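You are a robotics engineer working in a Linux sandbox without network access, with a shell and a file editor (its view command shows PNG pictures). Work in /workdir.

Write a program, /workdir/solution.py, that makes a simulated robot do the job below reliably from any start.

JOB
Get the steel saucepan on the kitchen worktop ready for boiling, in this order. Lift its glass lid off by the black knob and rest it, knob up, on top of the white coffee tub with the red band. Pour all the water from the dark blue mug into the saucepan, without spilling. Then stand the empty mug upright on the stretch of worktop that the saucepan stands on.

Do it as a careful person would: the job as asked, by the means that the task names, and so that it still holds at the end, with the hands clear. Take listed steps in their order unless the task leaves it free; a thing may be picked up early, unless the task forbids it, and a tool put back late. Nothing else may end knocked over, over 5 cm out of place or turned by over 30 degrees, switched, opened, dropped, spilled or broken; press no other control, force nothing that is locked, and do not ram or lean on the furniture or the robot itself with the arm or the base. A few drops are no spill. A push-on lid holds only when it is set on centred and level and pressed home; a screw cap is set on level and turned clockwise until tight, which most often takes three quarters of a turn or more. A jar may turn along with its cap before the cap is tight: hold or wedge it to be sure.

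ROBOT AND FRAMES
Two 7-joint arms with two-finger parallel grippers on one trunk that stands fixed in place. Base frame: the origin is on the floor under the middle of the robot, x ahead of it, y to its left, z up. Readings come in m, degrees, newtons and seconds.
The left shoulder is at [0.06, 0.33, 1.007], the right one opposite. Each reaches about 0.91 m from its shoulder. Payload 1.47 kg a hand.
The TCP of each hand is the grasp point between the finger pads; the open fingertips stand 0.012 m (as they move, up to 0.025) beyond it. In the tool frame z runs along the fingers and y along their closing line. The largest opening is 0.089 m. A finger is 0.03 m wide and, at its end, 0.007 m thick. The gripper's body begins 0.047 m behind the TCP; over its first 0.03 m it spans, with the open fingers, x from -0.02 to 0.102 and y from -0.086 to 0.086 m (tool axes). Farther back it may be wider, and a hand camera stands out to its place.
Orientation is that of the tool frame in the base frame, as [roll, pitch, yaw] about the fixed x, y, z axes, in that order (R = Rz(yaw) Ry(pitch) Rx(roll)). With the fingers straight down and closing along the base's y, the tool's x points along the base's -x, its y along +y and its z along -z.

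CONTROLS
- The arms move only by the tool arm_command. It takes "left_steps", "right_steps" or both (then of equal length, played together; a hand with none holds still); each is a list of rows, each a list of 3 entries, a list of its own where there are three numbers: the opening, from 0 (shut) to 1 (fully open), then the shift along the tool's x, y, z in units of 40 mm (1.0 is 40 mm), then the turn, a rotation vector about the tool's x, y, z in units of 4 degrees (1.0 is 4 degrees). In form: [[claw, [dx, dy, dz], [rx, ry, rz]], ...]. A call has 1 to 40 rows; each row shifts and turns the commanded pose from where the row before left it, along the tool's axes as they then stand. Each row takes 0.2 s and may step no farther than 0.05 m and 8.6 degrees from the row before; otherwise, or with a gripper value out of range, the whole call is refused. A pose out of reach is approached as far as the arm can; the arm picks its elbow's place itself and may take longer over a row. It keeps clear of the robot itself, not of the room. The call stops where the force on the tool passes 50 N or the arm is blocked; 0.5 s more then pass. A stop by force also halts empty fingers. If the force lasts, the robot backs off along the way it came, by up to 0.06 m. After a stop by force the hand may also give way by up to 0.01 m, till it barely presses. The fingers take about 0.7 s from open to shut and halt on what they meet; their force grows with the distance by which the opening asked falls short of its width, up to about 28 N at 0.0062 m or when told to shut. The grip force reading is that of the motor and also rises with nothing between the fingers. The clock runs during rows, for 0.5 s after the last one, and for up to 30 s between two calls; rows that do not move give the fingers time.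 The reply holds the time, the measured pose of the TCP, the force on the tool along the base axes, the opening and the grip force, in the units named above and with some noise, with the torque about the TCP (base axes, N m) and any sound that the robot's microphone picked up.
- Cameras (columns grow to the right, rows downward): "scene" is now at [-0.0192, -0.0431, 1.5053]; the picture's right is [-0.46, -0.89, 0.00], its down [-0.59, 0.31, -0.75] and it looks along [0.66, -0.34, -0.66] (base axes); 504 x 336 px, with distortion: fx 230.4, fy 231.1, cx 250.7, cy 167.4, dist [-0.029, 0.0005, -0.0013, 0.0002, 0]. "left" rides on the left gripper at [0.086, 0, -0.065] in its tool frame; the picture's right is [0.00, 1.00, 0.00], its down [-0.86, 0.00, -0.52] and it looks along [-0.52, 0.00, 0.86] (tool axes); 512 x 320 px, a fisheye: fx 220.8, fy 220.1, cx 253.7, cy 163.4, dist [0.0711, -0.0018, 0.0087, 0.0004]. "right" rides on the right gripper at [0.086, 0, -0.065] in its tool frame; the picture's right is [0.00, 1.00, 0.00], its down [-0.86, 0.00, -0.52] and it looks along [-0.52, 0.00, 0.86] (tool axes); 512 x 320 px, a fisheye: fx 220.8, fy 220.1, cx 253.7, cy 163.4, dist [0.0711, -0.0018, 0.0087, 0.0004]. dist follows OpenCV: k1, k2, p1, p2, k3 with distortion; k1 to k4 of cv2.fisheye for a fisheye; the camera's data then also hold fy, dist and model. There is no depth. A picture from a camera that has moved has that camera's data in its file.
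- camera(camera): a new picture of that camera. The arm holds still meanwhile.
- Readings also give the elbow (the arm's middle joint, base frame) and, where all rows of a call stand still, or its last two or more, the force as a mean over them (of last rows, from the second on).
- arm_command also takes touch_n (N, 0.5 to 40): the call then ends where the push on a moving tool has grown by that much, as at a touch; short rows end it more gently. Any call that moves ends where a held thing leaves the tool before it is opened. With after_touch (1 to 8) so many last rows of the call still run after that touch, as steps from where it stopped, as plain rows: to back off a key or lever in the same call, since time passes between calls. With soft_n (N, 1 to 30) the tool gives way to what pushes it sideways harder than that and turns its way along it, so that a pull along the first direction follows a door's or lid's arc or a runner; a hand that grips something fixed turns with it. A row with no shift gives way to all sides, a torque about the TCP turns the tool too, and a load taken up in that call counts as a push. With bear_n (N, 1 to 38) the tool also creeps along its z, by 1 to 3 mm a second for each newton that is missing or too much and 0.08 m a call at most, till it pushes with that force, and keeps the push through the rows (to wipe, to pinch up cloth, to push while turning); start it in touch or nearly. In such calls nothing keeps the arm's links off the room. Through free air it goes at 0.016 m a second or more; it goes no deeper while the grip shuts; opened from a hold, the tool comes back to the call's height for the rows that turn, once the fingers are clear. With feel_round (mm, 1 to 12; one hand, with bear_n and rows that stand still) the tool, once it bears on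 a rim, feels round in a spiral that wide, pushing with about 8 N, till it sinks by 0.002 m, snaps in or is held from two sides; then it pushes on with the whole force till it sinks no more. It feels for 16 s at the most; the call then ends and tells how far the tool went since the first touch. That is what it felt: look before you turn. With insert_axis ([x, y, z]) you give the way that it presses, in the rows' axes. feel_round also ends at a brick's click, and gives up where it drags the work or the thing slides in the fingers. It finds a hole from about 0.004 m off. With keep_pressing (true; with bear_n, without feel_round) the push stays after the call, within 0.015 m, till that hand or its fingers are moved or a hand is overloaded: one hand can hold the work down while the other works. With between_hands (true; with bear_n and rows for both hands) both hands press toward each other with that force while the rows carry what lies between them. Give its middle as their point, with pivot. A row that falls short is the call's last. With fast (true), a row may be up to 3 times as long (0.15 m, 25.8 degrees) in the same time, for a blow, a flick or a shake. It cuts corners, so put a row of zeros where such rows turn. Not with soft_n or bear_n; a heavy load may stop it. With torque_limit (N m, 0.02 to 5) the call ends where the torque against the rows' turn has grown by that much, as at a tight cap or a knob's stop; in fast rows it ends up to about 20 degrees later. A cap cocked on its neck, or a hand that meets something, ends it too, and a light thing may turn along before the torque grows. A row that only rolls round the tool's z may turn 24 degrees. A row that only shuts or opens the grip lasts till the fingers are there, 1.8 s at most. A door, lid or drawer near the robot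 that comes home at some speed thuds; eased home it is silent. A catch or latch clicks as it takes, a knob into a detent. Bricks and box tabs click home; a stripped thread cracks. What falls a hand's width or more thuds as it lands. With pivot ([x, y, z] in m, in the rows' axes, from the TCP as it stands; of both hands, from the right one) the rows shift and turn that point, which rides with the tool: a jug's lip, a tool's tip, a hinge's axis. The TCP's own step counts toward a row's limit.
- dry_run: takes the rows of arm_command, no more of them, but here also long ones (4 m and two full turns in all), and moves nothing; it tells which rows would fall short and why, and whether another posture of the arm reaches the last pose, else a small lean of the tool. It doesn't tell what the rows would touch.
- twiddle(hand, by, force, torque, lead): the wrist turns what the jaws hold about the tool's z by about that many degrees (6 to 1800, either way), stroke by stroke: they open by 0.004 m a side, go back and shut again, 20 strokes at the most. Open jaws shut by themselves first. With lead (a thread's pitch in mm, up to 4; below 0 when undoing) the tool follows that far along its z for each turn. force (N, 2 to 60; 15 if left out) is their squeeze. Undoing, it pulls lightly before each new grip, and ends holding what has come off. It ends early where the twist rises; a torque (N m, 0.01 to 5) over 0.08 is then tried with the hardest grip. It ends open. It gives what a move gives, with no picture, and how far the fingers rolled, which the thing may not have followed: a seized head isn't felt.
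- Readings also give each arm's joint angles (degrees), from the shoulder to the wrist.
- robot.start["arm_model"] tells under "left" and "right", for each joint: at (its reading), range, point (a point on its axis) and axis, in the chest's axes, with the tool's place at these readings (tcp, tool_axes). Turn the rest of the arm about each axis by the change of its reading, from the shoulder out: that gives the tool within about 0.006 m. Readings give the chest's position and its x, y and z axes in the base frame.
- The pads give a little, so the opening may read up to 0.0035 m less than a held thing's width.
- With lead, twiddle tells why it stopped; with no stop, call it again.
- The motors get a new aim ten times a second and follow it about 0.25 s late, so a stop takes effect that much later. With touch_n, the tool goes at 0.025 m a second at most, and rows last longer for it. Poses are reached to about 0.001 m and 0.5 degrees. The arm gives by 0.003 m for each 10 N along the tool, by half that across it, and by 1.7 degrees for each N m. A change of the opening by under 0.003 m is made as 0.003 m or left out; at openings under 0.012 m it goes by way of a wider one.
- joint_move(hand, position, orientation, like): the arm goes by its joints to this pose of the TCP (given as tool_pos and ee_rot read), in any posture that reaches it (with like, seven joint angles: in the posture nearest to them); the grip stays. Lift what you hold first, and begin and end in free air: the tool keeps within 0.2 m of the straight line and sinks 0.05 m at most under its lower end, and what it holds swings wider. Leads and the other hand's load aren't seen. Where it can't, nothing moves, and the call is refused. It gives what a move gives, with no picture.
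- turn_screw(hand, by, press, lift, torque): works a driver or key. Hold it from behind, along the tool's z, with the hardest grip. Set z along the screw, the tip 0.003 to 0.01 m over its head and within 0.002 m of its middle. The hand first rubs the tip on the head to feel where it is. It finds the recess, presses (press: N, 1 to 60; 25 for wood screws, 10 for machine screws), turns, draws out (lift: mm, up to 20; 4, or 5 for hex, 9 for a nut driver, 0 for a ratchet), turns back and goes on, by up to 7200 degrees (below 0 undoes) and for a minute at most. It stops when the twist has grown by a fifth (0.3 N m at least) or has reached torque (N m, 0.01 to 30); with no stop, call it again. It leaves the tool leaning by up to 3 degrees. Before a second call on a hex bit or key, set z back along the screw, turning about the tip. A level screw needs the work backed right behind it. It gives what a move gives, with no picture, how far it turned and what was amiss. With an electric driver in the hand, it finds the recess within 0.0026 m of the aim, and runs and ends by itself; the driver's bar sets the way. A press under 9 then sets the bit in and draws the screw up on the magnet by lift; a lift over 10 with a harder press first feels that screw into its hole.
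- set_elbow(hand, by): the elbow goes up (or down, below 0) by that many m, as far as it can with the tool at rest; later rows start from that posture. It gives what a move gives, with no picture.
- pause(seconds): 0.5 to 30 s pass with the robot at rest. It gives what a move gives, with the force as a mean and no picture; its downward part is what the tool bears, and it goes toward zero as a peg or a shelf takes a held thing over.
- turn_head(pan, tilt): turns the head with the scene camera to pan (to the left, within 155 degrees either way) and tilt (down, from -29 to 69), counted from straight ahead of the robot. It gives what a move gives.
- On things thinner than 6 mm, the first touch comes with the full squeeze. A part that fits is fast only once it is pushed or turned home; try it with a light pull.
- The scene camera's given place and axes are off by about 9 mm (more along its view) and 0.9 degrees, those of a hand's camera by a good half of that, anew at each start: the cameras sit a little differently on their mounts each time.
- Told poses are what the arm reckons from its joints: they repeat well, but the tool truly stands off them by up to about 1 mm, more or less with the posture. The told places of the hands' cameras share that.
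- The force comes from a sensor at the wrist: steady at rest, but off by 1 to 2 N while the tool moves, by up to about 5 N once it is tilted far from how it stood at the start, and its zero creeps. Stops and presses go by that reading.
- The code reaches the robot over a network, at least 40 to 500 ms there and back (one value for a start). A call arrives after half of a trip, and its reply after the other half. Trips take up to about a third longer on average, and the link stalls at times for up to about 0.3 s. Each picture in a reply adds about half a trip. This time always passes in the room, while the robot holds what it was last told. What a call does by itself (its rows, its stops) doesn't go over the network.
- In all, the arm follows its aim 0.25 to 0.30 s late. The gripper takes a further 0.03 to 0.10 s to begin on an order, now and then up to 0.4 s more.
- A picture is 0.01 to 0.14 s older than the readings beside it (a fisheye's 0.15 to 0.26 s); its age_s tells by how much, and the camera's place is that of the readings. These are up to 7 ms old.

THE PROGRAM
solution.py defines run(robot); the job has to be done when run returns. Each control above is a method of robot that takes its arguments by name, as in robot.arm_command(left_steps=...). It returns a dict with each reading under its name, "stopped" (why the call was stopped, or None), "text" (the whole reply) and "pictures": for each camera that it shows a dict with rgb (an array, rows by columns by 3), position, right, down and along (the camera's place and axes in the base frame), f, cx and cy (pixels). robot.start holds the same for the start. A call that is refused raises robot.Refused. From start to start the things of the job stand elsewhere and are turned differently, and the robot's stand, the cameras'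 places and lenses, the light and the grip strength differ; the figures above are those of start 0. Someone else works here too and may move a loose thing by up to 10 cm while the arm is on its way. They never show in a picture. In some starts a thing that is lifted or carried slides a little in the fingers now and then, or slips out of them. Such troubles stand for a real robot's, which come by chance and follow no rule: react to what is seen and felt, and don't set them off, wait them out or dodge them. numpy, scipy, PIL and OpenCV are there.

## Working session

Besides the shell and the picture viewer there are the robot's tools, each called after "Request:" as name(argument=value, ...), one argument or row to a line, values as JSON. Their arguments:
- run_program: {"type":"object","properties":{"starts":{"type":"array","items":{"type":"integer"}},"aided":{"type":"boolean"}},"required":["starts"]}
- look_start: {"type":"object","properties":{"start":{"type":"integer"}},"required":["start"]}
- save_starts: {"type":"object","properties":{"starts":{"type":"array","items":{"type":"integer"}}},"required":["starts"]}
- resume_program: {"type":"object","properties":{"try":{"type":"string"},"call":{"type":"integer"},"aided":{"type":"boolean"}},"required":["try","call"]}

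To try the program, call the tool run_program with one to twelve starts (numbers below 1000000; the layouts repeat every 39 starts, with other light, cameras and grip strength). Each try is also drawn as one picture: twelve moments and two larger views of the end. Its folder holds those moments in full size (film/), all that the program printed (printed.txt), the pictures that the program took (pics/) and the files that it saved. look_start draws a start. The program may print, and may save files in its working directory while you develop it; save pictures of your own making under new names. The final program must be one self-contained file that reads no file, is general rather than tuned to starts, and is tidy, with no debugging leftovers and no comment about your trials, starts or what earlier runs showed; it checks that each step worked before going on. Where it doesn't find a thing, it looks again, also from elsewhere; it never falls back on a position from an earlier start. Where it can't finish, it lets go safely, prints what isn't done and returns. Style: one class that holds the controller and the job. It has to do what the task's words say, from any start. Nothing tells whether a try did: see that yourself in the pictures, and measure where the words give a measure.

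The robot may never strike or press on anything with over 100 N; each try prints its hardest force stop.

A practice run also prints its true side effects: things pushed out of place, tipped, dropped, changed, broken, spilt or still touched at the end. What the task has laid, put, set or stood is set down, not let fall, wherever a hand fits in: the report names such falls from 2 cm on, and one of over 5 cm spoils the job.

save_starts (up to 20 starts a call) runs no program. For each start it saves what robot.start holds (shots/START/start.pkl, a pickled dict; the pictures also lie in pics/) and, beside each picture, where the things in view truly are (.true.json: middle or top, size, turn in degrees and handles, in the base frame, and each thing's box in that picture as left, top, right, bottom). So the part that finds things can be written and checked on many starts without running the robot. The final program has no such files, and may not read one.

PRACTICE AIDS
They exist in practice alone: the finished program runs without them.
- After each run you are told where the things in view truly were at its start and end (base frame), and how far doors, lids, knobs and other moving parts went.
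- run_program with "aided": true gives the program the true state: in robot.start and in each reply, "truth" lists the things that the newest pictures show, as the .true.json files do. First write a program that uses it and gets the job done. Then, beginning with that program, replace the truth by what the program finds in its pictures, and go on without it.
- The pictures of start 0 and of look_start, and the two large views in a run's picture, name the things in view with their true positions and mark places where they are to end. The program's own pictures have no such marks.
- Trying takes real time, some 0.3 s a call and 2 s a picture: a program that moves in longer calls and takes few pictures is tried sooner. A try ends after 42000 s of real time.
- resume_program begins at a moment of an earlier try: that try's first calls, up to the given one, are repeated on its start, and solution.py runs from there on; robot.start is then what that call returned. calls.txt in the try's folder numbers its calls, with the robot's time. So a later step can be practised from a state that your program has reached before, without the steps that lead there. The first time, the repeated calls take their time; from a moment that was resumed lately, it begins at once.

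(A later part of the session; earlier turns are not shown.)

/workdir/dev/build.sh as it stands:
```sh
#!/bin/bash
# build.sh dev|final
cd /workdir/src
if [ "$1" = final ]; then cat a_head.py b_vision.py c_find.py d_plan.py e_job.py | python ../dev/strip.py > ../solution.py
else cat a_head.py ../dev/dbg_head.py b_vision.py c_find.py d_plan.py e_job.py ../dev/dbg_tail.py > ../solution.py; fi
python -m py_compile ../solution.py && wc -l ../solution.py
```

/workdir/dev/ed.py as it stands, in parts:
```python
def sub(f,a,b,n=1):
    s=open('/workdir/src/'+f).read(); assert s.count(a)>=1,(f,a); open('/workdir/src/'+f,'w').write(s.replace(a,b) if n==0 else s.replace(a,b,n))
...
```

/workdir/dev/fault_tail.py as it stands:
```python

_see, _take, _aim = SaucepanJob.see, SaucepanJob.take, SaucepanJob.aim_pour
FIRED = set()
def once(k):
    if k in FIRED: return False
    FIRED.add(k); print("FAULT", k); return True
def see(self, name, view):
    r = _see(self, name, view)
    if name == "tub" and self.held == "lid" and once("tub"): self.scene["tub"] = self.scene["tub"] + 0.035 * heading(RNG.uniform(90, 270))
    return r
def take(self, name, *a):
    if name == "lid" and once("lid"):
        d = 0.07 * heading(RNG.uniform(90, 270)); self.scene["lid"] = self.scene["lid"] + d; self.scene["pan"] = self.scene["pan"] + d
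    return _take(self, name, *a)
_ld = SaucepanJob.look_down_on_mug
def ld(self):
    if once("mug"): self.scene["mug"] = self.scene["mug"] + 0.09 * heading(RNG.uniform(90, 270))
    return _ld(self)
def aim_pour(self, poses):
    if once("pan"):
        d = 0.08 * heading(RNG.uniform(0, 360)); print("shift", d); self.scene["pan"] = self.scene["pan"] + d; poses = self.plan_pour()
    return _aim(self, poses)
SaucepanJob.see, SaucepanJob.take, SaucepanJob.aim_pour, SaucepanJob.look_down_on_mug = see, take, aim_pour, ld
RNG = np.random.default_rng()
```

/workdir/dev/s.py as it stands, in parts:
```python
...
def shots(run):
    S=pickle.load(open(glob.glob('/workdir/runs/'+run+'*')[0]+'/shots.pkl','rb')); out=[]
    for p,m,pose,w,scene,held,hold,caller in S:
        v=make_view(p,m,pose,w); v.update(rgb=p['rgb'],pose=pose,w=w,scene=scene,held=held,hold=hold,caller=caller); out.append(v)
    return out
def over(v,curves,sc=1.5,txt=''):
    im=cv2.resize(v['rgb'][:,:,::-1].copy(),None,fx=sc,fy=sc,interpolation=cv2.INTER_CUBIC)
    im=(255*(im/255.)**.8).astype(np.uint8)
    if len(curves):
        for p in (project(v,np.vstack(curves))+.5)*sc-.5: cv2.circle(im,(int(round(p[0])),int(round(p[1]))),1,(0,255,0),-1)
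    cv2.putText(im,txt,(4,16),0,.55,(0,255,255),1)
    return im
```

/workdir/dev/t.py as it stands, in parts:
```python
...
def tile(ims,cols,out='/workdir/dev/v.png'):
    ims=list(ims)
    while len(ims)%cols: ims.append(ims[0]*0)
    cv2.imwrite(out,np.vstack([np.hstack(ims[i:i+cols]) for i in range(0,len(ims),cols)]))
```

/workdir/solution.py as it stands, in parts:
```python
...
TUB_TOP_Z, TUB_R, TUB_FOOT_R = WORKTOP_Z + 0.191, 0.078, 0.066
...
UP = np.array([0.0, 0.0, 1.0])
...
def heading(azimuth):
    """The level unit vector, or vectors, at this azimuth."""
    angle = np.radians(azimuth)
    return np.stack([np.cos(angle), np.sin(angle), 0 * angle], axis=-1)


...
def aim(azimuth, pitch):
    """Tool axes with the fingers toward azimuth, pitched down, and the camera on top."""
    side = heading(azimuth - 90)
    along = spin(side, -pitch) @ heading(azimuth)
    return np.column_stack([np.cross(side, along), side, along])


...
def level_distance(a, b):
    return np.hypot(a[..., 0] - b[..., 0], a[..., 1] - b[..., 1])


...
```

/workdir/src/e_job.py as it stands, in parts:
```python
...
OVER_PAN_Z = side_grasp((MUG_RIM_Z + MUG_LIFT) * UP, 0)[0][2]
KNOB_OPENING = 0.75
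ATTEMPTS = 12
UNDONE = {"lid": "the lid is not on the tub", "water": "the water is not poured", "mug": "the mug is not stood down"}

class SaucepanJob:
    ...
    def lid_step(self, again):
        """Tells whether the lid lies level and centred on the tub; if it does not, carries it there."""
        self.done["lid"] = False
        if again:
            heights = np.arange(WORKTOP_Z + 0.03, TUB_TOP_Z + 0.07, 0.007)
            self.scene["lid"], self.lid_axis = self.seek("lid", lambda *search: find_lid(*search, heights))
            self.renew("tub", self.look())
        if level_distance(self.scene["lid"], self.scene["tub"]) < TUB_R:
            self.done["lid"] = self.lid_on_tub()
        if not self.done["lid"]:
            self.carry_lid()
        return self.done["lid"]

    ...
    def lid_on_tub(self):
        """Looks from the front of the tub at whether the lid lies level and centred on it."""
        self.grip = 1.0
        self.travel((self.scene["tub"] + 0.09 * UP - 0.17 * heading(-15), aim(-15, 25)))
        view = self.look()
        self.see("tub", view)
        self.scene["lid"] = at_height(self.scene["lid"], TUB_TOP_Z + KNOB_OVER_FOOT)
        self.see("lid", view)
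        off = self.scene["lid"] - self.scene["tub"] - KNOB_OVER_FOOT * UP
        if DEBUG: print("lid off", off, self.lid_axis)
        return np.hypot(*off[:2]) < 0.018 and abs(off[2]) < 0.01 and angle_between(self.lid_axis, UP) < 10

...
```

```bash
cd /workdir && cat src/d_plan.py; ls -la runs/027_start98 runs/027_start98/* | head -40; cat dev/s.py dev/show.py dev/dbg_head.py dev/dbg_tail.py dev/ed.py
```

```text
# ---------------------------------------------------------------- planning

OPEN_HAND = hand_points(FULL_OPENING)
SIDE_AZIMUTHS = np.arange(-60, 11, 5.0)
TOP_AZIMUTHS = np.arange(-90, 76, 5.0)
SIDE_STANDOFF, TOP_STANDOFF, KNOB_STANDOFF = 0.08, 0.07, 0.06
HOVER, MUG_LIFT = 0.03, 0.125
PEEK_TILT, POUR_TILT = 21, 114


def handle_points(mug, handle):
    return placed(box_skin((MUG_R, MUG_HANDLE_REACH), (-0.006, 0.006), (-0.070, -0.012), 0.012), (mug, spin(UP, handle)))


def thing_points(name, point):
    return np.vstack([point + np.interp(z, cone[:2], cone[2:]) * spokes(32) + z * UP
                      for cone in SHAPES[name] for z in np.linspace(*cone[:2], int((cone[1] - cone[0]) / 0.012) + 2)])


def clearance(scene, points, but=()):
    """How near the points come to the things and the clutter of the scene, leaving out those named in but."""
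    least = 0.05
    for name in set(SHAPES) & set(scene) - set(but):
        out, z = level_distance(points, scene[name]), points[:, 2] - scene[name][2]
        for low, high, low_radius, high_radius in SHAPES[name]:
            gaps = np.maximum(out - np.interp(z, (low, high), (low_radius, high_radius)), np.maximum(z - high, low - z))
            least = min(least, gaps.min())
    if "clutter" in scene:
        least = min(least, scene["clutter"].query(points, distance_upper_bound=0.06)[0].min() - 0.008)
    return least


def in_reach(pose):
    wrist = pose[0] - WRIST_BACK * pose[1][:, 2] - SHOULDER
    along = wrist @ pose[1][:, 2]
    return np.hypot(along, np.sqrt(wrist @ wrist - along ** 2) - WRIST_ASIDE) < ARM_LENGTH - 0.012


def backed_off(pose, distance):
    """The pose drawn back along the fingers; a nearly level hand keeps its height."""
    along = pose[1][:, 2]
    return shifted(pose, -distance * (along if along[2] < -0.25 else unit(along * [1, 1, 0])))


def knob_grasp(knob, axis, azimuth, pitch):
    axes = tipping(UP, axis) @ aim(azimuth, pitch)
    return knob + axes @ (0.003, 0, -0.014), axes


def side_grasp(mug, azimuth):
    return mug - 0.048 * UP - 0.006 * heading(azimuth), aim(azimuth, 10)


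def top_grasp(mug, azimuth):
    return mug - 0.018 * UP, aim(azimuth, 50)


def hand_room(scene, grasp, standoff, lift, but):
    """The open hand's clearance as it comes to a grasp and rises from it; below zero if that is out of reach."""
    poses = [backed_off(grasp, standoff), backed_off(grasp, standoff / 2), grasp, shifted(grasp, lift * UP)]
    if not all(in_reach(pose) for pose in poses):
        return -1.0
    return clearance(scene, np.vstack([placed(OPEN_HAND, pose) for pose in poses]), but)


def side_rooms(scene, mug):
    return np.array([hand_room(scene, side_grasp(mug, azimuth), SIDE_STANDOFF, MUG_LIFT, ["mug"])
                     for azimuth in SIDE_AZIMUTHS])


def side_merits(scene, mug, handle, rooms, leeway):
    """How well the mug can be taken for pouring from each side azimuth: the handle has to point away."""
    off = wrap(handle - SIDE_AZIMUTHS)
    lifted = clearance(scene, np.vstack([handle_points(mug + z * UP, handle) for z in (0.05, MUG_LIFT)]), ["mug"])
    merits = 50 * np.minimum(rooms, 0.02) + 25 * min(lifted, 0.015) - 0.3 * (off / 50) ** 2 - abs(SIDE_AZIMUTHS + 10) / 200
    return np.where((rooms > 0.005) & (lifted > 0.002) & (abs(off) <= leeway), merits, -np.inf)


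def top_holds(handle, leeway):
    """From which top azimuths the handle points within leeway of ahead or back, clear of the fingers."""
    return abs(wrap(2 * (handle - TOP_AZIMUTHS))) <= 2 * leeway


def depth_inside(scene, points):
    """How far points are behind the worktop's front edge."""
    return (points - scene["edge"][0]) @ scene["edge"][1]


def turning_strokes(scene, mug, handle, spot, leeway):
    """The first of the fewest turning strokes at spot after which the mug can be taken from the side.

    Returns the merit of that plan, and the hand's azimuths at the stroke's start and end.
    """
    def hand_free(place):
        return np.array([hand_room(scene, top_grasp(place, azimuth), TOP_STANDOFF, 0.01, ["mug"]) > 0.006
                         for azimuth in TOP_AZIMUTHS])

    handles = handle + 5 * np.arange(72)
    way = np.linspace(mug, spot, 4)
    tight = min(0.005, clearance(scene, handle_points(mug, handle), ["mug"]) - 0.001)
    if clearance(scene, np.vstack([handle_points(place, handle) for place in way]), ["mug"]) < tight:
        return -np.inf, None
    handle_free = [clearance(scene, handle_points(spot, h), ["mug"]) > tight for h in handles]
    free = hand_free(spot)
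    starts = np.all([hand_free(place) for place in way], axis=0) & top_holds(handle, leeway)
    reached = {0: (0.0, None)}
    for _ in range(3):
        for state, (cost, first) in list(reached.items()):
            begins = np.flatnonzero(free & top_holds(handles[state], leeway) if first else starts)
            for begin, sense in itertools.product(begins, (-1, 1)):
                end = begin
                while 0 <= end < len(free) and free[end] and handle_free[(state + end - begin) % 72]:
                    stroke, after = (TOP_AZIMUTHS[begin], TOP_AZIMUTHS[end]), (state + end - begin) % 72
                    effort = cost + 0.5 + abs(stroke[1] - stroke[0]) / 1000 + max(abs(a + 10) for a in stroke) / 200
                    if after not in reached or not reached[after][1] or effort < reached[after][0]:
                        reached[after] = effort, first or stroke
                    end += sense
    rooms = side_rooms(scene, spot)
    return max(((side_merits(scene, spot, handles[state], rooms, 40).max() - cost, first)
                for state, (cost, first) in reached.items() if first), default=(-np.inf, None))


def plan_turn(scene, mug, handle, leeway):
    """Where to turn the mug, at its place or a roomier one close by, and the stroke; None if there is no way."""
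    spots = grid(mug, 0.09, 0.01, [mug[2]])[:, :, 0]
    gaps = [level_distance(spots, scene["pan"]) - PAN_R, level_distance(spots, scene["tub"]) - TUB_R,
            scene["clutter"].query(spots - 0.02 * UP)[0]]
    room = np.where(depth_inside(scene, spots) > 0.04, np.min(gaps, axis=0), 0)
    choices = [mug] + [spots.reshape(-1, 3)[np.argmax(room - price * level_distance(spots, mug))] for price in (0.6, 0.3, 0)]
    best = -np.inf, None
    for spot in np.unique(np.round(choices, 5), axis=0):
        merit, stroke = turning_strokes(scene, mug, handle, spot, leeway)
        merit -= 4 * level_distance(spot, mug)
        if merit > best[0]:
            best = merit, (spot, stroke)
    return best[1]


def plan_stand(scene, near, handle_off):
    """A free place by the pan to stand the mug, well behind the edge, and the side azimuth to do it from."""
    spots = grid(near, 0.16, 0.01, [MUG_RIM_Z]).reshape(-1, 3)
    to_pan, to_tub = level_distance(spots, scene["pan"]), level_distance(spots, scene["tub"])
    merits = 12 * np.minimum(depth_inside(scene, spots), 0.075) - 4 * to_pan - level_distance(spots, near)
    fit = (depth_inside(scene, spots) > 0.045) & (to_pan > 0.16) & (to_tub > 0.135)
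    best = -np.inf, None
    for i in [i for i in np.argsort(-merits) if fit[i]][:150]:
        if merits[i] + 1 < best[0]:
            break
        for azimuth in SIDE_AZIMUTHS[::2]:
            mug = np.vstack([thing_points("mug", spots[i]), handle_points(spots[i], azimuth + handle_off)])
            room = clearance(scene, np.vstack([mug, mug + MUG_LIFT * UP]), ["mug"])
            if merits[i] + 50 * room > best[0]:
                room = min(room, 0.02, hand_room(scene, side_grasp(spots[i], azimuth), SIDE_STANDOFF, MUG_LIFT, ["mug"]))
                merit = merits[i] + 50 * room - abs(azimuth + 20) / 400
                if room > 0.006 and merit > best[0]:
                    best = merit, (spots[i], azimuth)
    return best[1]


def pouring_poses(pan, azimuth, hold, load):
    """Tool poses for each whole degree of tilt, with the lip near the pan's middle and as low as is safe.

    hold is the mug's rim and axis in tool axes, load the points of the hand and the mug in tool axes.
    The mug tips to the left about the hand's azimuth, the way in which the wrist has room to roll.
    """
    axes = aim(azimuth, 10)
    axes = tipping(axes @ hold[1], UP) @ axes
    left = heading(azimuth + 90)
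    lip = hold[0] + MUG_R * axes.T @ left
    poses = []
    for tilt in range(POUR_TILT + 1):
        tipped = spin(heading(azimuth), -tilt) @ axes
        pose = pan - 0.015 * left - tipped @ lip, tipped
        points = placed(load, pose)
        over_opening = np.clip(PAN_INNER_R - 0.01 - level_distance(points, pan), 0, 0.02)
        poses.append(shifted(pose, np.max(PAN_RIM_Z + 0.012 - over_opening - points[:, 2]) * UP))
    return poses


def peeking_pose(pan, poses):
    """A pose near the start of the pour, back and aside, from which the pan shows past the mug."""
    pose = poses[PEEK_TILT]
    aside, ahead = unit(np.array([pose[0] - pan, pose[1][:, 2]]) * [1, 1, 0])
    return shifted(pose, 0.025 * UP + 0.04 * aside - 0.045 * ahead)


-rw-r--r-- 1 agent agent     3274 Jan  1  1970 runs/027_start98/calls.txt
-rw-r--r-- 1 agent agent  1663705 Jan  1  1970 runs/027_start98/film.png
-rw-r--r-- 1 agent agent    16523 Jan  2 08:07 runs/027_start98/log.txt
-rw-r--r-- 1 agent agent      579 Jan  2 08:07 runs/027_start98/printed.txt
-rw-r--r-- 1 agent agent 29533774 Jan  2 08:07 runs/027_start98/shots.pkl
-rw-r--r-- 1 agent agent    60671 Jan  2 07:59 runs/027_start98/solution.py

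runs/027_start98:
total 30568
drwxr-xr-x  2 agent agent     4096 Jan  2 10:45 .
drwxr-xr-x 91 agent agent     4096 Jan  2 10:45 ..
-rw-r--r--  1 agent agent     3274 Jan  1  1970 calls.txt
-rw-r--r--  1 agent agent  1663705 Jan  1  1970 film.png
-rw-r--r--  1 agent agent    16523 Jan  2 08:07 log.txt
-rw-r--r--  1 agent agent      579 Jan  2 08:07 printed.txt
-rw-r--r--  1 agent agent 29533774 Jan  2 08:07 shots.pkl
-rw-r--r--  1 agent agent    60671 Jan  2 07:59 solution.py
exec(open('/workdir/dev/t.py').read())
def shots(run):
    S=pickle.load(open(glob.glob('/workdir/runs/'+run+'*')[0]+'/shots.pkl','rb')); out=[]
    for p,m,pose,w,scene,held,hold,caller in S:
        v=make_view(p,m,pose,w); v.update(rgb=p['rgb'],pose=pose,w=w,scene=scene,held=held,hold=hold,caller=caller); out.append(v)
    return out
def over(v,curves,sc=1.5,txt=''):
    im=cv2.resize(v['rgb'][:,:,::-1].copy(),None,fx=sc,fy=sc,interpolation=cv2.INTER_CUBIC)
    im=(255*(im/255.)**.8).astype(np.uint8)
    if len(curves):
        for p in (project(v,np.vstack(curves))+.5)*sc-.5: cv2.circle(im,(int(round(p[0])),int(round(p[1]))),1,(0,255,0),-1)
    cv2.putText(im,txt,(4,16),0,.55,(0,255,255),1)
    return im
exec(open('/workdir/dev/s.py').read())
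# show.py run scale cols idx...
S=shots(sys.argv[1]); sc=float(sys.argv[2])
tile([over(S[int(i)],[],sc,i+' '+S[int(i)]['caller']) for i in sys.argv[4:]],int(sys.argv[3]))
import builtins, pickle, traceback
LOG = open("log.txt", "w", buffering=1)
np.set_printoptions(precision=4, suppress=True, linewidth=170, legacy="1.25")
def print(*a, file=None):
    builtins.print(*a, file=LOG)
    if file is None and a and isinstance(a[0], str) and a[0][:4] in ("Tryi", "Givi", "Not ", "Done", "Whil"): builtins.print(*a)
_look = SaucepanJob.look
SHOTS = []
def look(self):
    p = self.picture(); SHOTS.append((p, self.mount, self.pose(), self.width(), dict((k, v) for k, v in self.scene.items() if k != "clutter"), self.held, self.hold, traceback.extract_stack()[-2].name))
    print("LOOK", len(SHOTS) - 1, SHOTS[-1][-1], "t=%.0f" % self.readings["time_s"])
    return make_view(p, self.mount, self.pose(), self.width())
SaucepanJob.look = look
def run(robot):
    try: SaucepanJob(robot).run()
    finally: pickle.dump(SHOTS, open("shots.pkl", "wb"))
def sub(f,a,b,n=1):
    s=open('/workdir/src/'+f).read(); assert s.count(a)>=1,(f,a); open('/workdir/src/'+f,'w').write(s.replace(a,b) if n==0 else s.replace(a,b,n))
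def block(f,a,b,new):
    s=open('/workdir/src/'+f).read(); i=s.index(a); j=s.index(b,i); open('/workdir/src/'+f,'w').write(s[:i]+new+s[j:])
```

```bash
cd /workdir && cat runs/027_start98/printed.txt; grep -v "^[0-9]" runs/027_start98/log.txt | head -90; cat dev/t.py
```

```text
Trying again: the tub is not where it was
Trying again: the tub is not where it was
Trying again: the tub is not where it was
Trying again: the tub is not where it was
Trying again: the tub is not where it was
Trying again: the tub is not where it was
Trying again: the tub is not where it was
Trying again: the tub is not where it was
Trying again: the tub is not where it was
Trying again: the tub is not where it was
Trying again: the tub is not where it was
Giving up: too many attempts
Not done: the lid is not on the tub; the water is not poured; the mug is not stood down
  knob [ 0.544  -0.282   1.0275] [0.9819]
  lid [ 0.5439 -0.2773  1.0278  0.0206 -0.002 ] [0.94, 0.95, 0.66]
  tub [ 0.8228 -0.1599] [0.7485] 0.9922779922779923
  mug [ 0.6625 -0.0756  1.0069] [0.6966] 0.9041666666666667 -0.6410092 0.8244554
FAULT lid
LOOK 0 take t=23
  knob [ 0.5459 -0.2719  1.0278] [1.]
  lid [ 0.5448 -0.2771  1.0252  0.0104  0.0005] [0.83, 0.83, 0.51]
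see lid [ 0.5448 -0.2771  1.0252]
LOOK 1 take t=26
  knob [ 0.5408 -0.2771  1.0252] [1.]
  lid [ 0.5447 -0.2767  1.026   0.0106 -0.0003] [0.83, 0.83, 0.67]
see lid [ 0.5447 -0.2767  1.026 ]
LOOK 2 check_between_fingers t=31
  lid [ 0.5435 -0.2761  1.0298  0.0262 -0.002 ] [0.93, 0.94, 0.72]
LOOK 3 measure_hold t=36
  lid [ 0.5435 -0.2767  1.059   0.025  -0.0074] [0.86, 0.87, 0.66]
hold [-1.8287  0.3535 10.8522] 1.4933567986961316
LOOK 4 carry_lid t=40
  tub [ 0.8226 -0.1592] [0.9952] 0.8953488372093024
see tub [ 0.8226 -0.1592  1.101 ]
FAULT tub
LOOK 5 measure_hold t=46
  lid [ 0.7878 -0.1553  1.1716 -0.0259 -0.0085] [0.77, 0.73, 0.61]
hold [-0.8727  0.3165 10.4181] 1.5613352010068475
LOOK 6 lid_on_tub t=58
Trying again: the tub is not where it was
LOOK 7 seek t=68
LOOK 8 seek t=71
LOOK 9 seek t=73
  knob [ 0.8   -0.358  0.982] [0.6246]
  lid [ 0.8052 -0.3601  0.9851  0.064   0.0593] [0.52, 0.51, 0.51]
  knob [ 0.792 -0.478  1.143] [0.6005]
  lid [ 0.7993 -0.4871  1.15   -0.3408  0.2329] [0.41, 0.46, 0.42]
  knob [ 0.804 -0.246  0.975] [0.5806]
  lid [ 0.8283 -0.2446  0.9509  0.0058  0.567 ] [0.43, 0.46, 0.44]
  knob [ 0.82  -0.246  0.961] [0.5698]
  lid [ 0.834  -0.2435  0.9365 -0.3103  0.4945] [0.43, 0.5, 0.43]
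LOOK 10 seek t=80
  knob [ 0.784 -0.158  1.143] [0.6704]
  lid [ 0.7877 -0.1571  1.1444 -0.0087  0.009 ] [0.74, 0.75, 0.49]
LOOK 11 lid_step t=80
  tub [ 0.8242 -0.1604] [0.8338] 0.686046511627907
see tub [ 0.8242 -0.1604  1.101 ]
LOOK 12 lid_on_tub t=85
Trying again: the tub is not where it was
LOOK 13 seek t=94
LOOK 14 seek t=97
LOOK 15 seek t=100
  knob [ 0.792 -0.354  0.989] [0.6266]
  lid [ 0.8057 -0.361   0.9884 -0.7104  0.5385] [0.46, 0.51, 0.46]
  knob [ 0.792 -0.478  1.143] [0.6175]
  lid [ 0.8011 -0.4924  1.1422  0.1833 -0.7551] [0.38, 0.45, 0.43]
  knob [ 0.804 -0.246  0.975] [0.6135]
  lid [ 0.824  -0.245   0.9561  0.2074  0.5756] [0.38, 0.52, 0.51]
  knob [ 0.804 -0.15   1.136] [0.5593]
  lid [ 0.7887 -0.1566  1.1436  0.0026  0.0121] [0.73, 0.75, 0.72]
LOOK 16 lid_step t=100
  tub [ 0.8233 -0.1593] [0.7532] 0.7093023255813954
see tub [ 0.8233 -0.1593  1.101 ]
LOOK 17 lid_on_tub t=107
Trying again: the tub is not where it was
LOOK 18 seek t=116
LOOK 19 seek t=119
LOOK 20 seek t=122
  knob [ 0.804 -0.246  0.975] [0.6464]
  lid [ 0.8377 -0.2446  0.9384  0.2197  0.2565] [0.47, 0.46, 0.48]
  knob [ 0.8   -0.358  0.982] [0.6368]
  lid [ 0.8052 -0.3597  0.9853  0.0611  0.0396] [0.51, 0.5, 0.48]
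  knob [ 0.82  -0.362  0.968] [0.6115]
  lid [ 0.8066 -0.3599  0.984   0.0478  0.0104] [0.5, 0.49, 0.48]
  knob [ 0.796 -0.482  1.143] [0.6023]
  lid [ 0.8124 -0.4966  1.1372  0.3087 -0.7315] [0.42, 0.41, 0.48]
LOOK 21 seek t=128
  knob [ 0.788 -0.162  1.143] [0.6785]
  lid [ 0.788  -0.1572  1.1447 -0.0107  0.0088] [0.73, 0.74, 0.41]
LOOK 22 lid_step t=128
  tub [ 0.8233 -0.1613] [0.83] 0.686046511627907
see tub [ 0.8233 -0.1613  1.101 ]
LOOK 23 lid_on_tub t=133
Trying again: the tub is not where it was
LOOK 24 seek t=143
LOOK 25 seek t=146
LOOK 26 seek t=149
  knob [ 0.792 -0.354  0.989] [0.6417]
  lid [ 0.8046 -0.3601  0.9892 -0.7099  0.6445] [0.5, 0.5, 0.47]
  knob [ 0.792 -0.478  1.143] [0.6076]
  lid [ 0.8237 -0.4854  1.135  -0.3613 -0.1277] [0.42, 0.42, 0.41]
  knob [ 0.804 -0.246  0.975] [0.5829]
  lid [ 0.8346 -0.244   0.9429 -0.1506  0.5894] [0.42, 0.44, 0.44]
import sys,glob,pickle,time,json
src=''.join(open(f).read() for f in sorted(glob.glob('/workdir/src/[a-d]_*.py')))
exec(src)
np.set_printoptions(precision=4,suppress=True,linewidth=170)
def tool_of(c):
    A=np.array([c['right'],c['down'],c['along']]).T
    a=np.radians(31.14); B=np.array([[0,1,0],[-np.cos(a),0,-np.sin(a)],[-np.sin(a),0,np.cos(a)]]).T
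    R=A@B.T; return np.array(c['position'])-R@[0.086,0,-0.065],R
def data(d):
    D=pickle.load(open(d+'/data.pkl','rb')); T={}
    for r in D:
        for t in r['truth']:
            if t['name']=='mug' and abs(t['size'][2]-.098)>.002: continue
            T[t['name']]=t
    m=T['mug']; mug=np.array(m['centre'])-0.0195*heading(m['yaw'])
    return D,dict(pan=np.array(T['saucepan lid']['centre']),mug=mug,yaw=m['yaw'],tub=np.array(T['coffee tub']['centre']))
def rtool(L): return np.array(L['right_tool_pos']),Rotation.from_euler('xyz',L['right_ee_rot'],degrees=True).as_matrix()
def sets():
    for d in sorted(glob.glob('/workdir/runs/01[01]_start*')):
        D,T=data(d); C=[r['pictures']['right'] for r in D]
        m=find_mount(C[:4],rtool(D[3]['last']))
        yield d[-7:],m,[make_view(c,m,rtool(r['last']),r['last']['right_gripper_width'])|{'rgb':c['rgb']} for c,r in zip(C,D)],T
def load(p):
    c=json.load(open(p.replace('.png','.json'))); c['rgb']=cv2.imread(p)[:,:,::-1].copy(); return c
def draw(v,curves,sc=3,half=60,mid=None):
    uv=project(v,np.vstack(curves)); m=(uv.mean(0) if mid is None else mid)
    M=np.array([[sc,0,sc*(half-m[0])],[0,sc,sc*(half-m[1])]]); im=cv2.warpAffine(v['rgb'][:,:,::-1].copy(),M,(int(2*half*sc),)*2,flags=cv2.INTER_CUBIC)
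    im=(255*(im/255.)**.7).astype(np.uint8)
    for p in uv@M[:,:2].T+M[:,2]: cv2.circle(im,(int(round(p[0])),int(round(p[1]))),1,(0,255,0),-1)
    return im
def tile(ims,cols,out='/workdir/dev/v.png'):
    ims=list(ims)
    while len(ims)%cols: ims.append(ims[0]*0)
    cv2.imwrite(out,np.vstack([np.hstack(ims[i:i+cols]) for i in range(0,len(ims),cols)]))
```

```bash
cd /workdir && python dev/show.py 027_start98 1.3 2 6 10 11 12
```

```text
(no output)
```

View /workdir/dev/v.png

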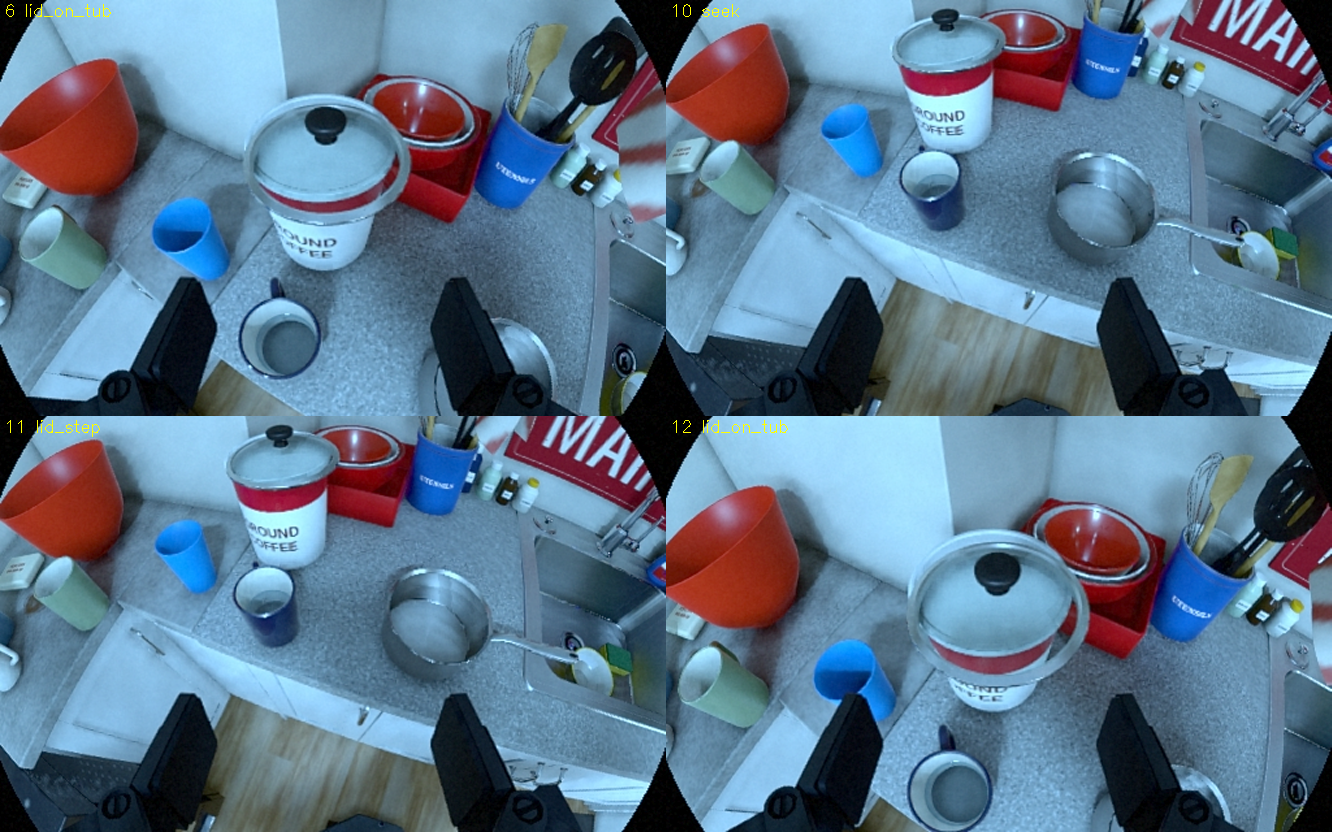

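```bash
cd /workdir && python - <<'E'
exec(open('/workdir/dev/ed.py').read())
sub('e_job.py','if level_distance(self.scene["lid"], self.scene["tub"]) < TUB_R:','if level_distance(self.scene["lid"], self.scene["tub"]) < LID_LEEWAY:')
sub('e_job.py','return np.hypot(*off[:2]) < 0.018 and','return np.hypot(*off[:2]) < LID_LEEWAY and')
sub('e_job.py','KNOB_OPENING = 0.75\n','KNOB_OPENING = 0.75\nLID_LEEWAY = 0.018\n')
sub('e_job.py','self.scene["tub"] + 0.09 * UP - 0.17 * heading(-15), aim(-15, 25)','self.scene["tub"] + 0.08 * UP - 0.22 * heading(-15), aim(-15, 22)')
s=open('/workdir/dev/fault_tail.py').read()
s=s.replace('+ 0.035 * heading(RNG.uniform(90, 270))','+ RNG.choice([0.016, 0.035, 0.035]) * heading(RNG.uniform(120, 240))')
open('/workdir/dev/fault_tail.py','w').write(s)
E
dev/build.sh dev; cat dev/fault_tail.py >> solution.py; python -m py_compile solution.py
```

```text
1221 ../solution.py
```

Request:
run_program(
  starts=[98,100,87,83],
)

```text
start 98: the program ran to its end; ended at 582 s after 286 calls; force stops 0; side effects: none; picture: runs/028_start98/film.png
truly, at the start (base frame, m): saucepan lid middle [0.545, -0.276, 1.008], turned -135.0 degrees; coffee tub middle [0.824, -0.158, 1.004], turned -132.0 degrees; mug middle [0.681, -0.074, 0.959], turned -4.0 degrees; saucepan middle [0.495, -0.326, 0.951], turned -135.0 degrees; left kitchen worktop top [0.75, -0.336, 0.91], turned -135.0 degrees; striped dish towel middle [0.629, -0.361, 1.379], its own corners [[0.62, -0.345, 1.164], [0.622, -0.402, 1.18], [0.559, -0.344, 1.581], [0.679, -0.34, 1.492]], 14% lying open; lid middle [0.824, -0.158, 1.096], turned -132.0 degrees; plastic cup middle [0.813, 0.021, 0.965], turned -135.0 degrees
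truly, at the end (base frame, m): saucepan lid middle [0.798, -0.166, 1.126], turned -126.0 degrees; coffee tub middle [0.823, -0.157, 1.004], turned -132.0 degrees; mug middle [0.681, -0.074, 0.959], turned -4.0 degrees; saucepan middle [0.494, -0.326, 0.951], turned -135.0 degrees; left kitchen worktop top [0.75, -0.336, 0.91], turned -135.0 degrees; lid middle [0.823, -0.157, 1.096], turned -132.0 degrees; plastic cup middle [0.813, 0.021, 0.965], turned -135.0 degrees; wooden spatula middle [0.837, -0.453, 1.068], turned 90.0 degrees; striped dish towel middle [0.629, -0.361, 1.379], its own corners [[0.62, -0.345, 1.164], [0.622, -0.402, 1.18], [0.559, -0.344, 1.581], [0.679, -0.34, 1.492]], 14% lying open; mixing bowl middle [0.951, -0.357, 0.972], turned -135.0 degrees; slotted spoon middle [0.787, -0.474, 1.081], turned 150.0 degrees; mixing bowl middle [0.951, -0.357, 0.968], turned -135.0 degrees; mixing bowl middle [0.951, -0.357, 0.965], turned -135.0 degrees; whisk middle [0.86, -0.478, 1.064], turned 71.0 degrees; dish tub middle [0.951, -0.357, 0.947], turned -135.0 degrees; wooden spoon middle [0.798, -0.534, 1.068], turned -136.0 degrees
Trying again: the tub is not where it was
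Trying again: the tub is not where it was
Trying again: the tub is not where it was
Trying again: the lid slipped out of the fingers
Trying again: the tub is not where it was
Trying again: the tub is not where it was
Trying again: the tub is not where it was
Trying again: the tub is not where it was
Trying again: the lid slipped out of the fingers
Trying again: the tub is not where it was
Trying again: the lid slipped out of the fingers
Giving up: too many attempts
Not done: the lid is not on the tub; the water is not poured; the mug is not stood down

start 100: the program ran to its end; ended at 261 s after 118 calls; force stops 0; side effects: none; picture: runs/028_start100/film.png
truly, at the start (base frame, m): saucepan lid middle [0.509, -0.311, 1.008], turned -135.0 degrees; coffee tub middle [0.735, -0.259, 1.004], turned 40.0 degrees; mug middle [0.614, -0.129, 0.959], turned -24.0 degrees; saucepan middle [0.459, -0.361, 0.951], turned -135.0 degrees; left kitchen worktop top [0.715, -0.371, 0.91], turned -135.0 degrees; striped dish towel middle [0.593, -0.397, 1.379], its own corners [[0.585, -0.381, 1.164], [0.586, -0.437, 1.18], [0.524, -0.379, 1.581], [0.644, -0.375, 1.492]], 14% lying open
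truly, at the end (base frame, m): saucepan lid middle [0.734, -0.257, 1.126], turned -135.0 degrees; coffee tub middle [0.735, -0.259, 1.004], turned 40.0 degrees; mug middle [0.588, -0.186, 0.959], turned -54.0 degrees; saucepan middle [0.459, -0.361, 0.951], turned -135.0 degrees; left kitchen worktop top [0.715, -0.371, 0.91], turned -135.0 degrees; lid middle [0.735, -0.259, 1.096], turned 40.0 degrees; striped dish towel middle [0.593, -0.397, 1.379], its own corners [[0.585, -0.381, 1.164], [0.586, -0.437, 1.18], [0.524, -0.379, 1.581], [0.644, -0.375, 1.492]], 14% lying open; plastic cup middle [0.778, -0.014, 0.965], turned -135.0 degrees
truly, parts that move: tap spout turns from 0 (shut) to 60 (open) degrees: 0 at the start, 0 to 0 on the way, 0 at the end
Trying again: the tub is not where it was
Done.

start 87: the program ran to its end; ended at 623 s after 329 calls; force stops 0; side effects: none; picture: runs/028_start87/film.png
truly, at the start (base frame, m): saucepan lid middle [0.509, -0.311, 1.008], turned -135.0 degrees; coffee tub middle [0.753, -0.237, 1.004], turned -135.0 degrees; mug middle [0.645, -0.088, 0.959], turned -29.0 degrees; saucepan middle [0.459, -0.361, 0.951], turned -135.0 degrees; left kitchen worktop top [0.715, -0.372, 0.91], turned -135.0 degrees; striped dish towel middle [0.593, -0.397, 1.379], its own corners [[0.585, -0.381, 1.164], [0.586, -0.437, 1.18], [0.524, -0.379, 1.581], [0.643, -0.375, 1.492]], 14% lying open; lid middle [0.753, -0.237, 1.096], turned -135.0 degrees; plastic cup middle [0.778, -0.014, 0.965], turned -135.0 degrees
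truly, at the end (base frame, m): saucepan lid middle [0.734, -0.232, 1.126], turned -137.0 degrees; coffee tub middle [0.752, -0.235, 1.004], turned -136.0 degrees; mug middle [0.645, -0.088, 0.959], turned -29.0 degrees; saucepan middle [0.459, -0.361, 0.951], turned -135.0 degrees; left kitchen worktop top [0.715, -0.372, 0.91], turned -135.0 degrees; lid middle [0.752, -0.235, 1.096], turned -136.0 degrees; striped dish towel middle [0.593, -0.397, 1.379], its own corners [[0.585, -0.381, 1.164], [0.586, -0.437, 1.18], [0.524, -0.379, 1.581], [0.643, -0.375, 1.492]], 14% lying open; wooden spatula middle [0.802, -0.489, 1.068], turned 90.0 degrees; plastic cup middle [0.778, -0.014, 0.965], turned -135.0 degrees; slotted spoon middle [0.752, -0.509, 1.081], turned 150.0 degrees; whisk middle [0.824, -0.514, 1.064], turned 71.0 degrees; mixing bowl middle [0.916, -0.392, 0.972], turned -135.0 degrees; wooden spoon middle [0.762, -0.57, 1.068], turned -136.0 degrees; mixing bowl middle [0.916, -0.392, 0.968], turned -135.0 degrees; mixing bowl middle [0.916, -0.392, 0.965], turned -135.0 degrees; dish tub middle [0.916, -0.392, 0.947], turned -135.0 degrees
Trying again: the tub is not where it was
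Trying again: the tub is not where it was
Trying again: the lid is not to be made out in the hand
Trying again: the tub is not where it was
Trying again: the tub is not where it was
Trying again: the tub is not where it was
Trying again: the tub is not where it was
Trying again: the tub is not where it was
Trying again: the tub is not where it was
Trying again: the tub is not where it was
Trying again: the tub is not where it was
Giving up: too many attempts
Not done: the lid is not on the tub; the water is not poured; the mug is not stood down

start 83: the program ran to its end; ended at 144 s after 72 calls; force stops 0; side effects: none; picture: runs/028_start83/film.png
truly, at the start (base frame, m): saucepan lid middle [0.545, -0.276, 1.008], turned -135.0 degrees; coffee tub middle [0.788, -0.201, 1.004], turned -135.0 degrees; mug middle [0.688, -0.075, 0.959], turned -3.0 degrees; saucepan middle [0.495, -0.326, 0.951], turned -135.0 degrees; left kitchen worktop top [0.75, -0.336, 0.91], turned -135.0 degrees; striped dish towel middle [0.629, -0.361, 1.379], its own corners [[0.62, -0.345, 1.164], [0.622, -0.402, 1.18], [0.559, -0.344, 1.581], [0.679, -0.34, 1.492]], 14% lying open
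truly, at the end (base frame, m): saucepan lid middle [0.773, -0.208, 1.126], turned -135.0 degrees; coffee tub middle [0.788, -0.201, 1.004], turned -135.0 degrees; mug middle [0.626, -0.144, 0.959], turned -32.0 degrees; saucepan middle [0.495, -0.326, 0.951], turned -135.0 degrees; left kitchen worktop top [0.75, -0.336, 0.91], turned -135.0 degrees; lid middle [0.788, -0.201, 1.096], turned -135.0 degrees; striped dish towel middle [0.629, -0.361, 1.379], its own corners [[0.62, -0.345, 1.164], [0.622, -0.402, 1.18], [0.559, -0.344, 1.581], [0.679, -0.34, 1.492]], 14% lying open; plastic cup middle [0.813, 0.021, 0.965], turned -135.0 degrees
Done.
```

```bash
cd /workdir && for r in 98 87; do echo == $r; grep -v "^[0-9]" runs/028_start$r/log.txt | grep -v "^  knob\|^  lid" | head -75; done
```

```text
== 98
  tub [ 0.8224 -0.16  ] [0.7464] 0.9806949806949807
  mug [ 0.663  -0.0755  1.006 ] [0.689] 0.9041666666666667 -0.65812624 0.795045
FAULT lid
LOOK 0 take t=23
see lid [ 0.5452 -0.2763  1.0246]
LOOK 1 take t=25
see lid [ 0.5447 -0.2766  1.0257]
LOOK 2 check_between_fingers t=31
LOOK 3 measure_hold t=36
hold [-1.0761  0.4329 11.3154] 1.5141267771611762
LOOK 4 carry_lid t=40
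  tub [ 0.8217 -0.1594] [1.] 0.8255813953488372
see tub [ 0.8217 -0.1594  1.101 ]
FAULT tub
LOOK 5 measure_hold t=46
hold [-1.031   0.4142 11.3484] 4.454361426023532
LOOK 6 lid_on_tub t=59
Trying again: the tub is not where it was
LOOK 7 seek t=66
LOOK 8 seek t=69
LOOK 9 seek t=72
LOOK 10 lid_step t=72
  tub [ 0.8221 -0.1595] [0.7785] 0.5348837209302325
see tub [ 0.8221 -0.1595  1.101 ]
LOOK 11 take t=80
see lid [ 0.7881 -0.1649  1.1423]
LOOK 12 check_between_fingers t=85
LOOK 13 measure_hold t=90
hold [-1.933  -0.0985 11.5414] 4.633676273494433
LOOK 14 carry_lid t=97
Trying again: the tub is not where it was
LOOK 15 measure_hold t=100
hold [-1.9163 -0.1748 11.2691] 2.7604940834219276
LOOK 16 seek t=122
LOOK 17 seek t=125
LOOK 18 seek t=128
LOOK 19 lid_step t=128
  tub [ 0.8226 -0.1596] [0.773] 0.6395348837209303
see tub [ 0.8226 -0.1596  1.101 ]
LOOK 20 take t=135
see lid [ 0.7901 -0.1672  1.1445]
LOOK 21 check_between_fingers t=141
LOOK 22 measure_hold t=146
hold [-1.1164  0.217  11.14  ] 1.7332354794722469
LOOK 23 carry_lid t=153
Trying again: the tub is not where it was
LOOK 24 measure_hold t=155
hold [-3.7726  0.415  11.7742] 1.775577032286958
LOOK 25 seek t=179
LOOK 26 seek t=182
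LOOK 27 seek t=185
LOOK 28 seek t=191
LOOK 29 lid_step t=191
  tub [ 0.8239 -0.16  ] [0.817] 0.7558139534883721
see tub [ 0.8239 -0.16    1.101 ]
LOOK 30 take t=197
see lid [ 0.7902 -0.1681  1.1438]
LOOK 31 check_between_fingers t=204
Trying again: the lid slipped out of the fingers
LOOK 32 seek t=222
LOOK 33 seek t=225
LOOK 34 seek t=228
LOOK 35 lid_step t=228
  tub [ 0.822  -0.1588] [0.7734] 0.6744186046511628
see tub [ 0.822  -0.1588  1.101 ]
LOOK 36 take t=236
see lid [ 0.7893 -0.167   1.1441]
LOOK 37 check_between_fingers t=242
LOOK 38 measure_hold t=247
hold [-1.1754  0.3787 11.8097] 1.0455675969052478
LOOK 39 carry_lid t=254
Trying again: the tub is not where it was
LOOK 40 measure_hold t=256
hold [-4.0222  0.1057 12.1326] 0.9351703023363052
LOOK 41 seek t=278
== 87
  tub [ 0.7523 -0.2375] [0.8748] 0.967391304347826
  mug [ 0.6291 -0.08    1.0058] [0.6555] 0.8916666666666667 -1.1601435 0.13234214
FAULT lid
LOOK 0 take t=20
see lid [ 0.5104 -0.3118  1.0254]
LOOK 1 take t=22
see lid [ 0.5096 -0.3119  1.0261]
LOOK 2 check_between_fingers t=27
LOOK 3 measure_hold t=32
hold [-0.9629  0.4399 11.9526] 1.4395690224381437
LOOK 4 carry_lid t=36
  tub [ 0.7527 -0.2381] [0.9669] 0.9294117647058824
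see tub [ 0.7527 -0.2381  1.101 ]
FAULT tub
LOOK 5 measure_hold t=41
hold [-1.1872  0.2429 12.3441] 3.588567248152168
LOOK 6 lid_on_tub t=52
  tub [ 0.7526 -0.2377] [0.5007] 0.8235294117647058
see tub [ 0.7526 -0.2377  1.101 ]
see lid [ 0.7269 -0.2239  1.1412]
lid off [-0.0258  0.0138 -0.0043] [-0.059   0.0892  0.9943]
LOOK 7 take t=55
see lid [ 0.7231 -0.2221  1.1438]
LOOK 8 check_between_fingers t=60
LOOK 9 measure_hold t=65
hold [-1.6271  0.1585 11.5813] 0.985808591794308
LOOK 10 carry_lid t=71
Trying again: the tub is not where it was
LOOK 11 measure_hold t=73
hold [-0.8439  0.0091 11.241 ] 4.578991590943935
LOOK 12 seek t=93
LOOK 13 seek t=96
LOOK 14 seek t=98
LOOK 15 seek t=105
LOOK 16 lid_step t=105
  tub [ 0.7507 -0.2362] [0.8166] 0.7790697674418605
see tub [ 0.7507 -0.2362  1.101 ]
LOOK 17 take t=111
see lid [ 0.7249 -0.2237  1.144 ]
LOOK 18 check_between_fingers t=116
LOOK 19 measure_hold t=120
hold [-1.19    0.1579 11.2593] 1.050080419542616
LOOK 20 carry_lid t=126
Trying again: the tub is not where it was
LOOK 21 measure_hold t=129
hold [-1.2088  0.3325 10.9912] 4.288573936495781
LOOK 22 seek t=149
LOOK 23 seek t=151
LOOK 24 seek t=154
LOOK 25 seek t=160
LOOK 26 lid_step t=160
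  tub [ 0.7505 -0.2366] [0.7932] 0.8372093023255814
see tub [ 0.7505 -0.2366  1.101 ]
LOOK 27 take t=166
see lid [ 0.7259 -0.2247  1.1438]
LOOK 28 check_between_fingers t=171
LOOK 29 measure_hold t=175
Trying again: the lid is not to be made out in the hand
LOOK 30 measure_hold t=177
hold [-1.2751  0.131  12.6694] 0.625045834605572
LOOK 31 seek t=196
LOOK 32 seek t=199
LOOK 33 seek t=201
LOOK 34 seek t=208
LOOK 35 lid_step t=208
  tub [ 0.7507 -0.2373] [0.7905] 0.8023255813953488
see tub [ 0.7507 -0.2373  1.101 ]
LOOK 36 take t=213
see lid [ 0.7277 -0.2252  1.1425]
LOOK 37 check_between_fingers t=218
LOOK 38 measure_hold t=223
hold [-1.2277  0.3622 11.4694] 1.2431052197222918
LOOK 39 carry_lid t=229
Trying again: the tub is not where it was
LOOK 40 measure_hold t=231
```

```bash
cd /workdir && python - <<'E'
exec(open('/workdir/dev/s.py').read())
A=shots('028_start98');B=shots('028_start87')
tile([over(A[4],[],1.3,'98 4'),over(A[14],[],1.3,'98 14'),over(B[4],[],1.3,'87 4'),over(B[10],[],1.3,'87 10')],2)
E
```

```text
(no output)
```

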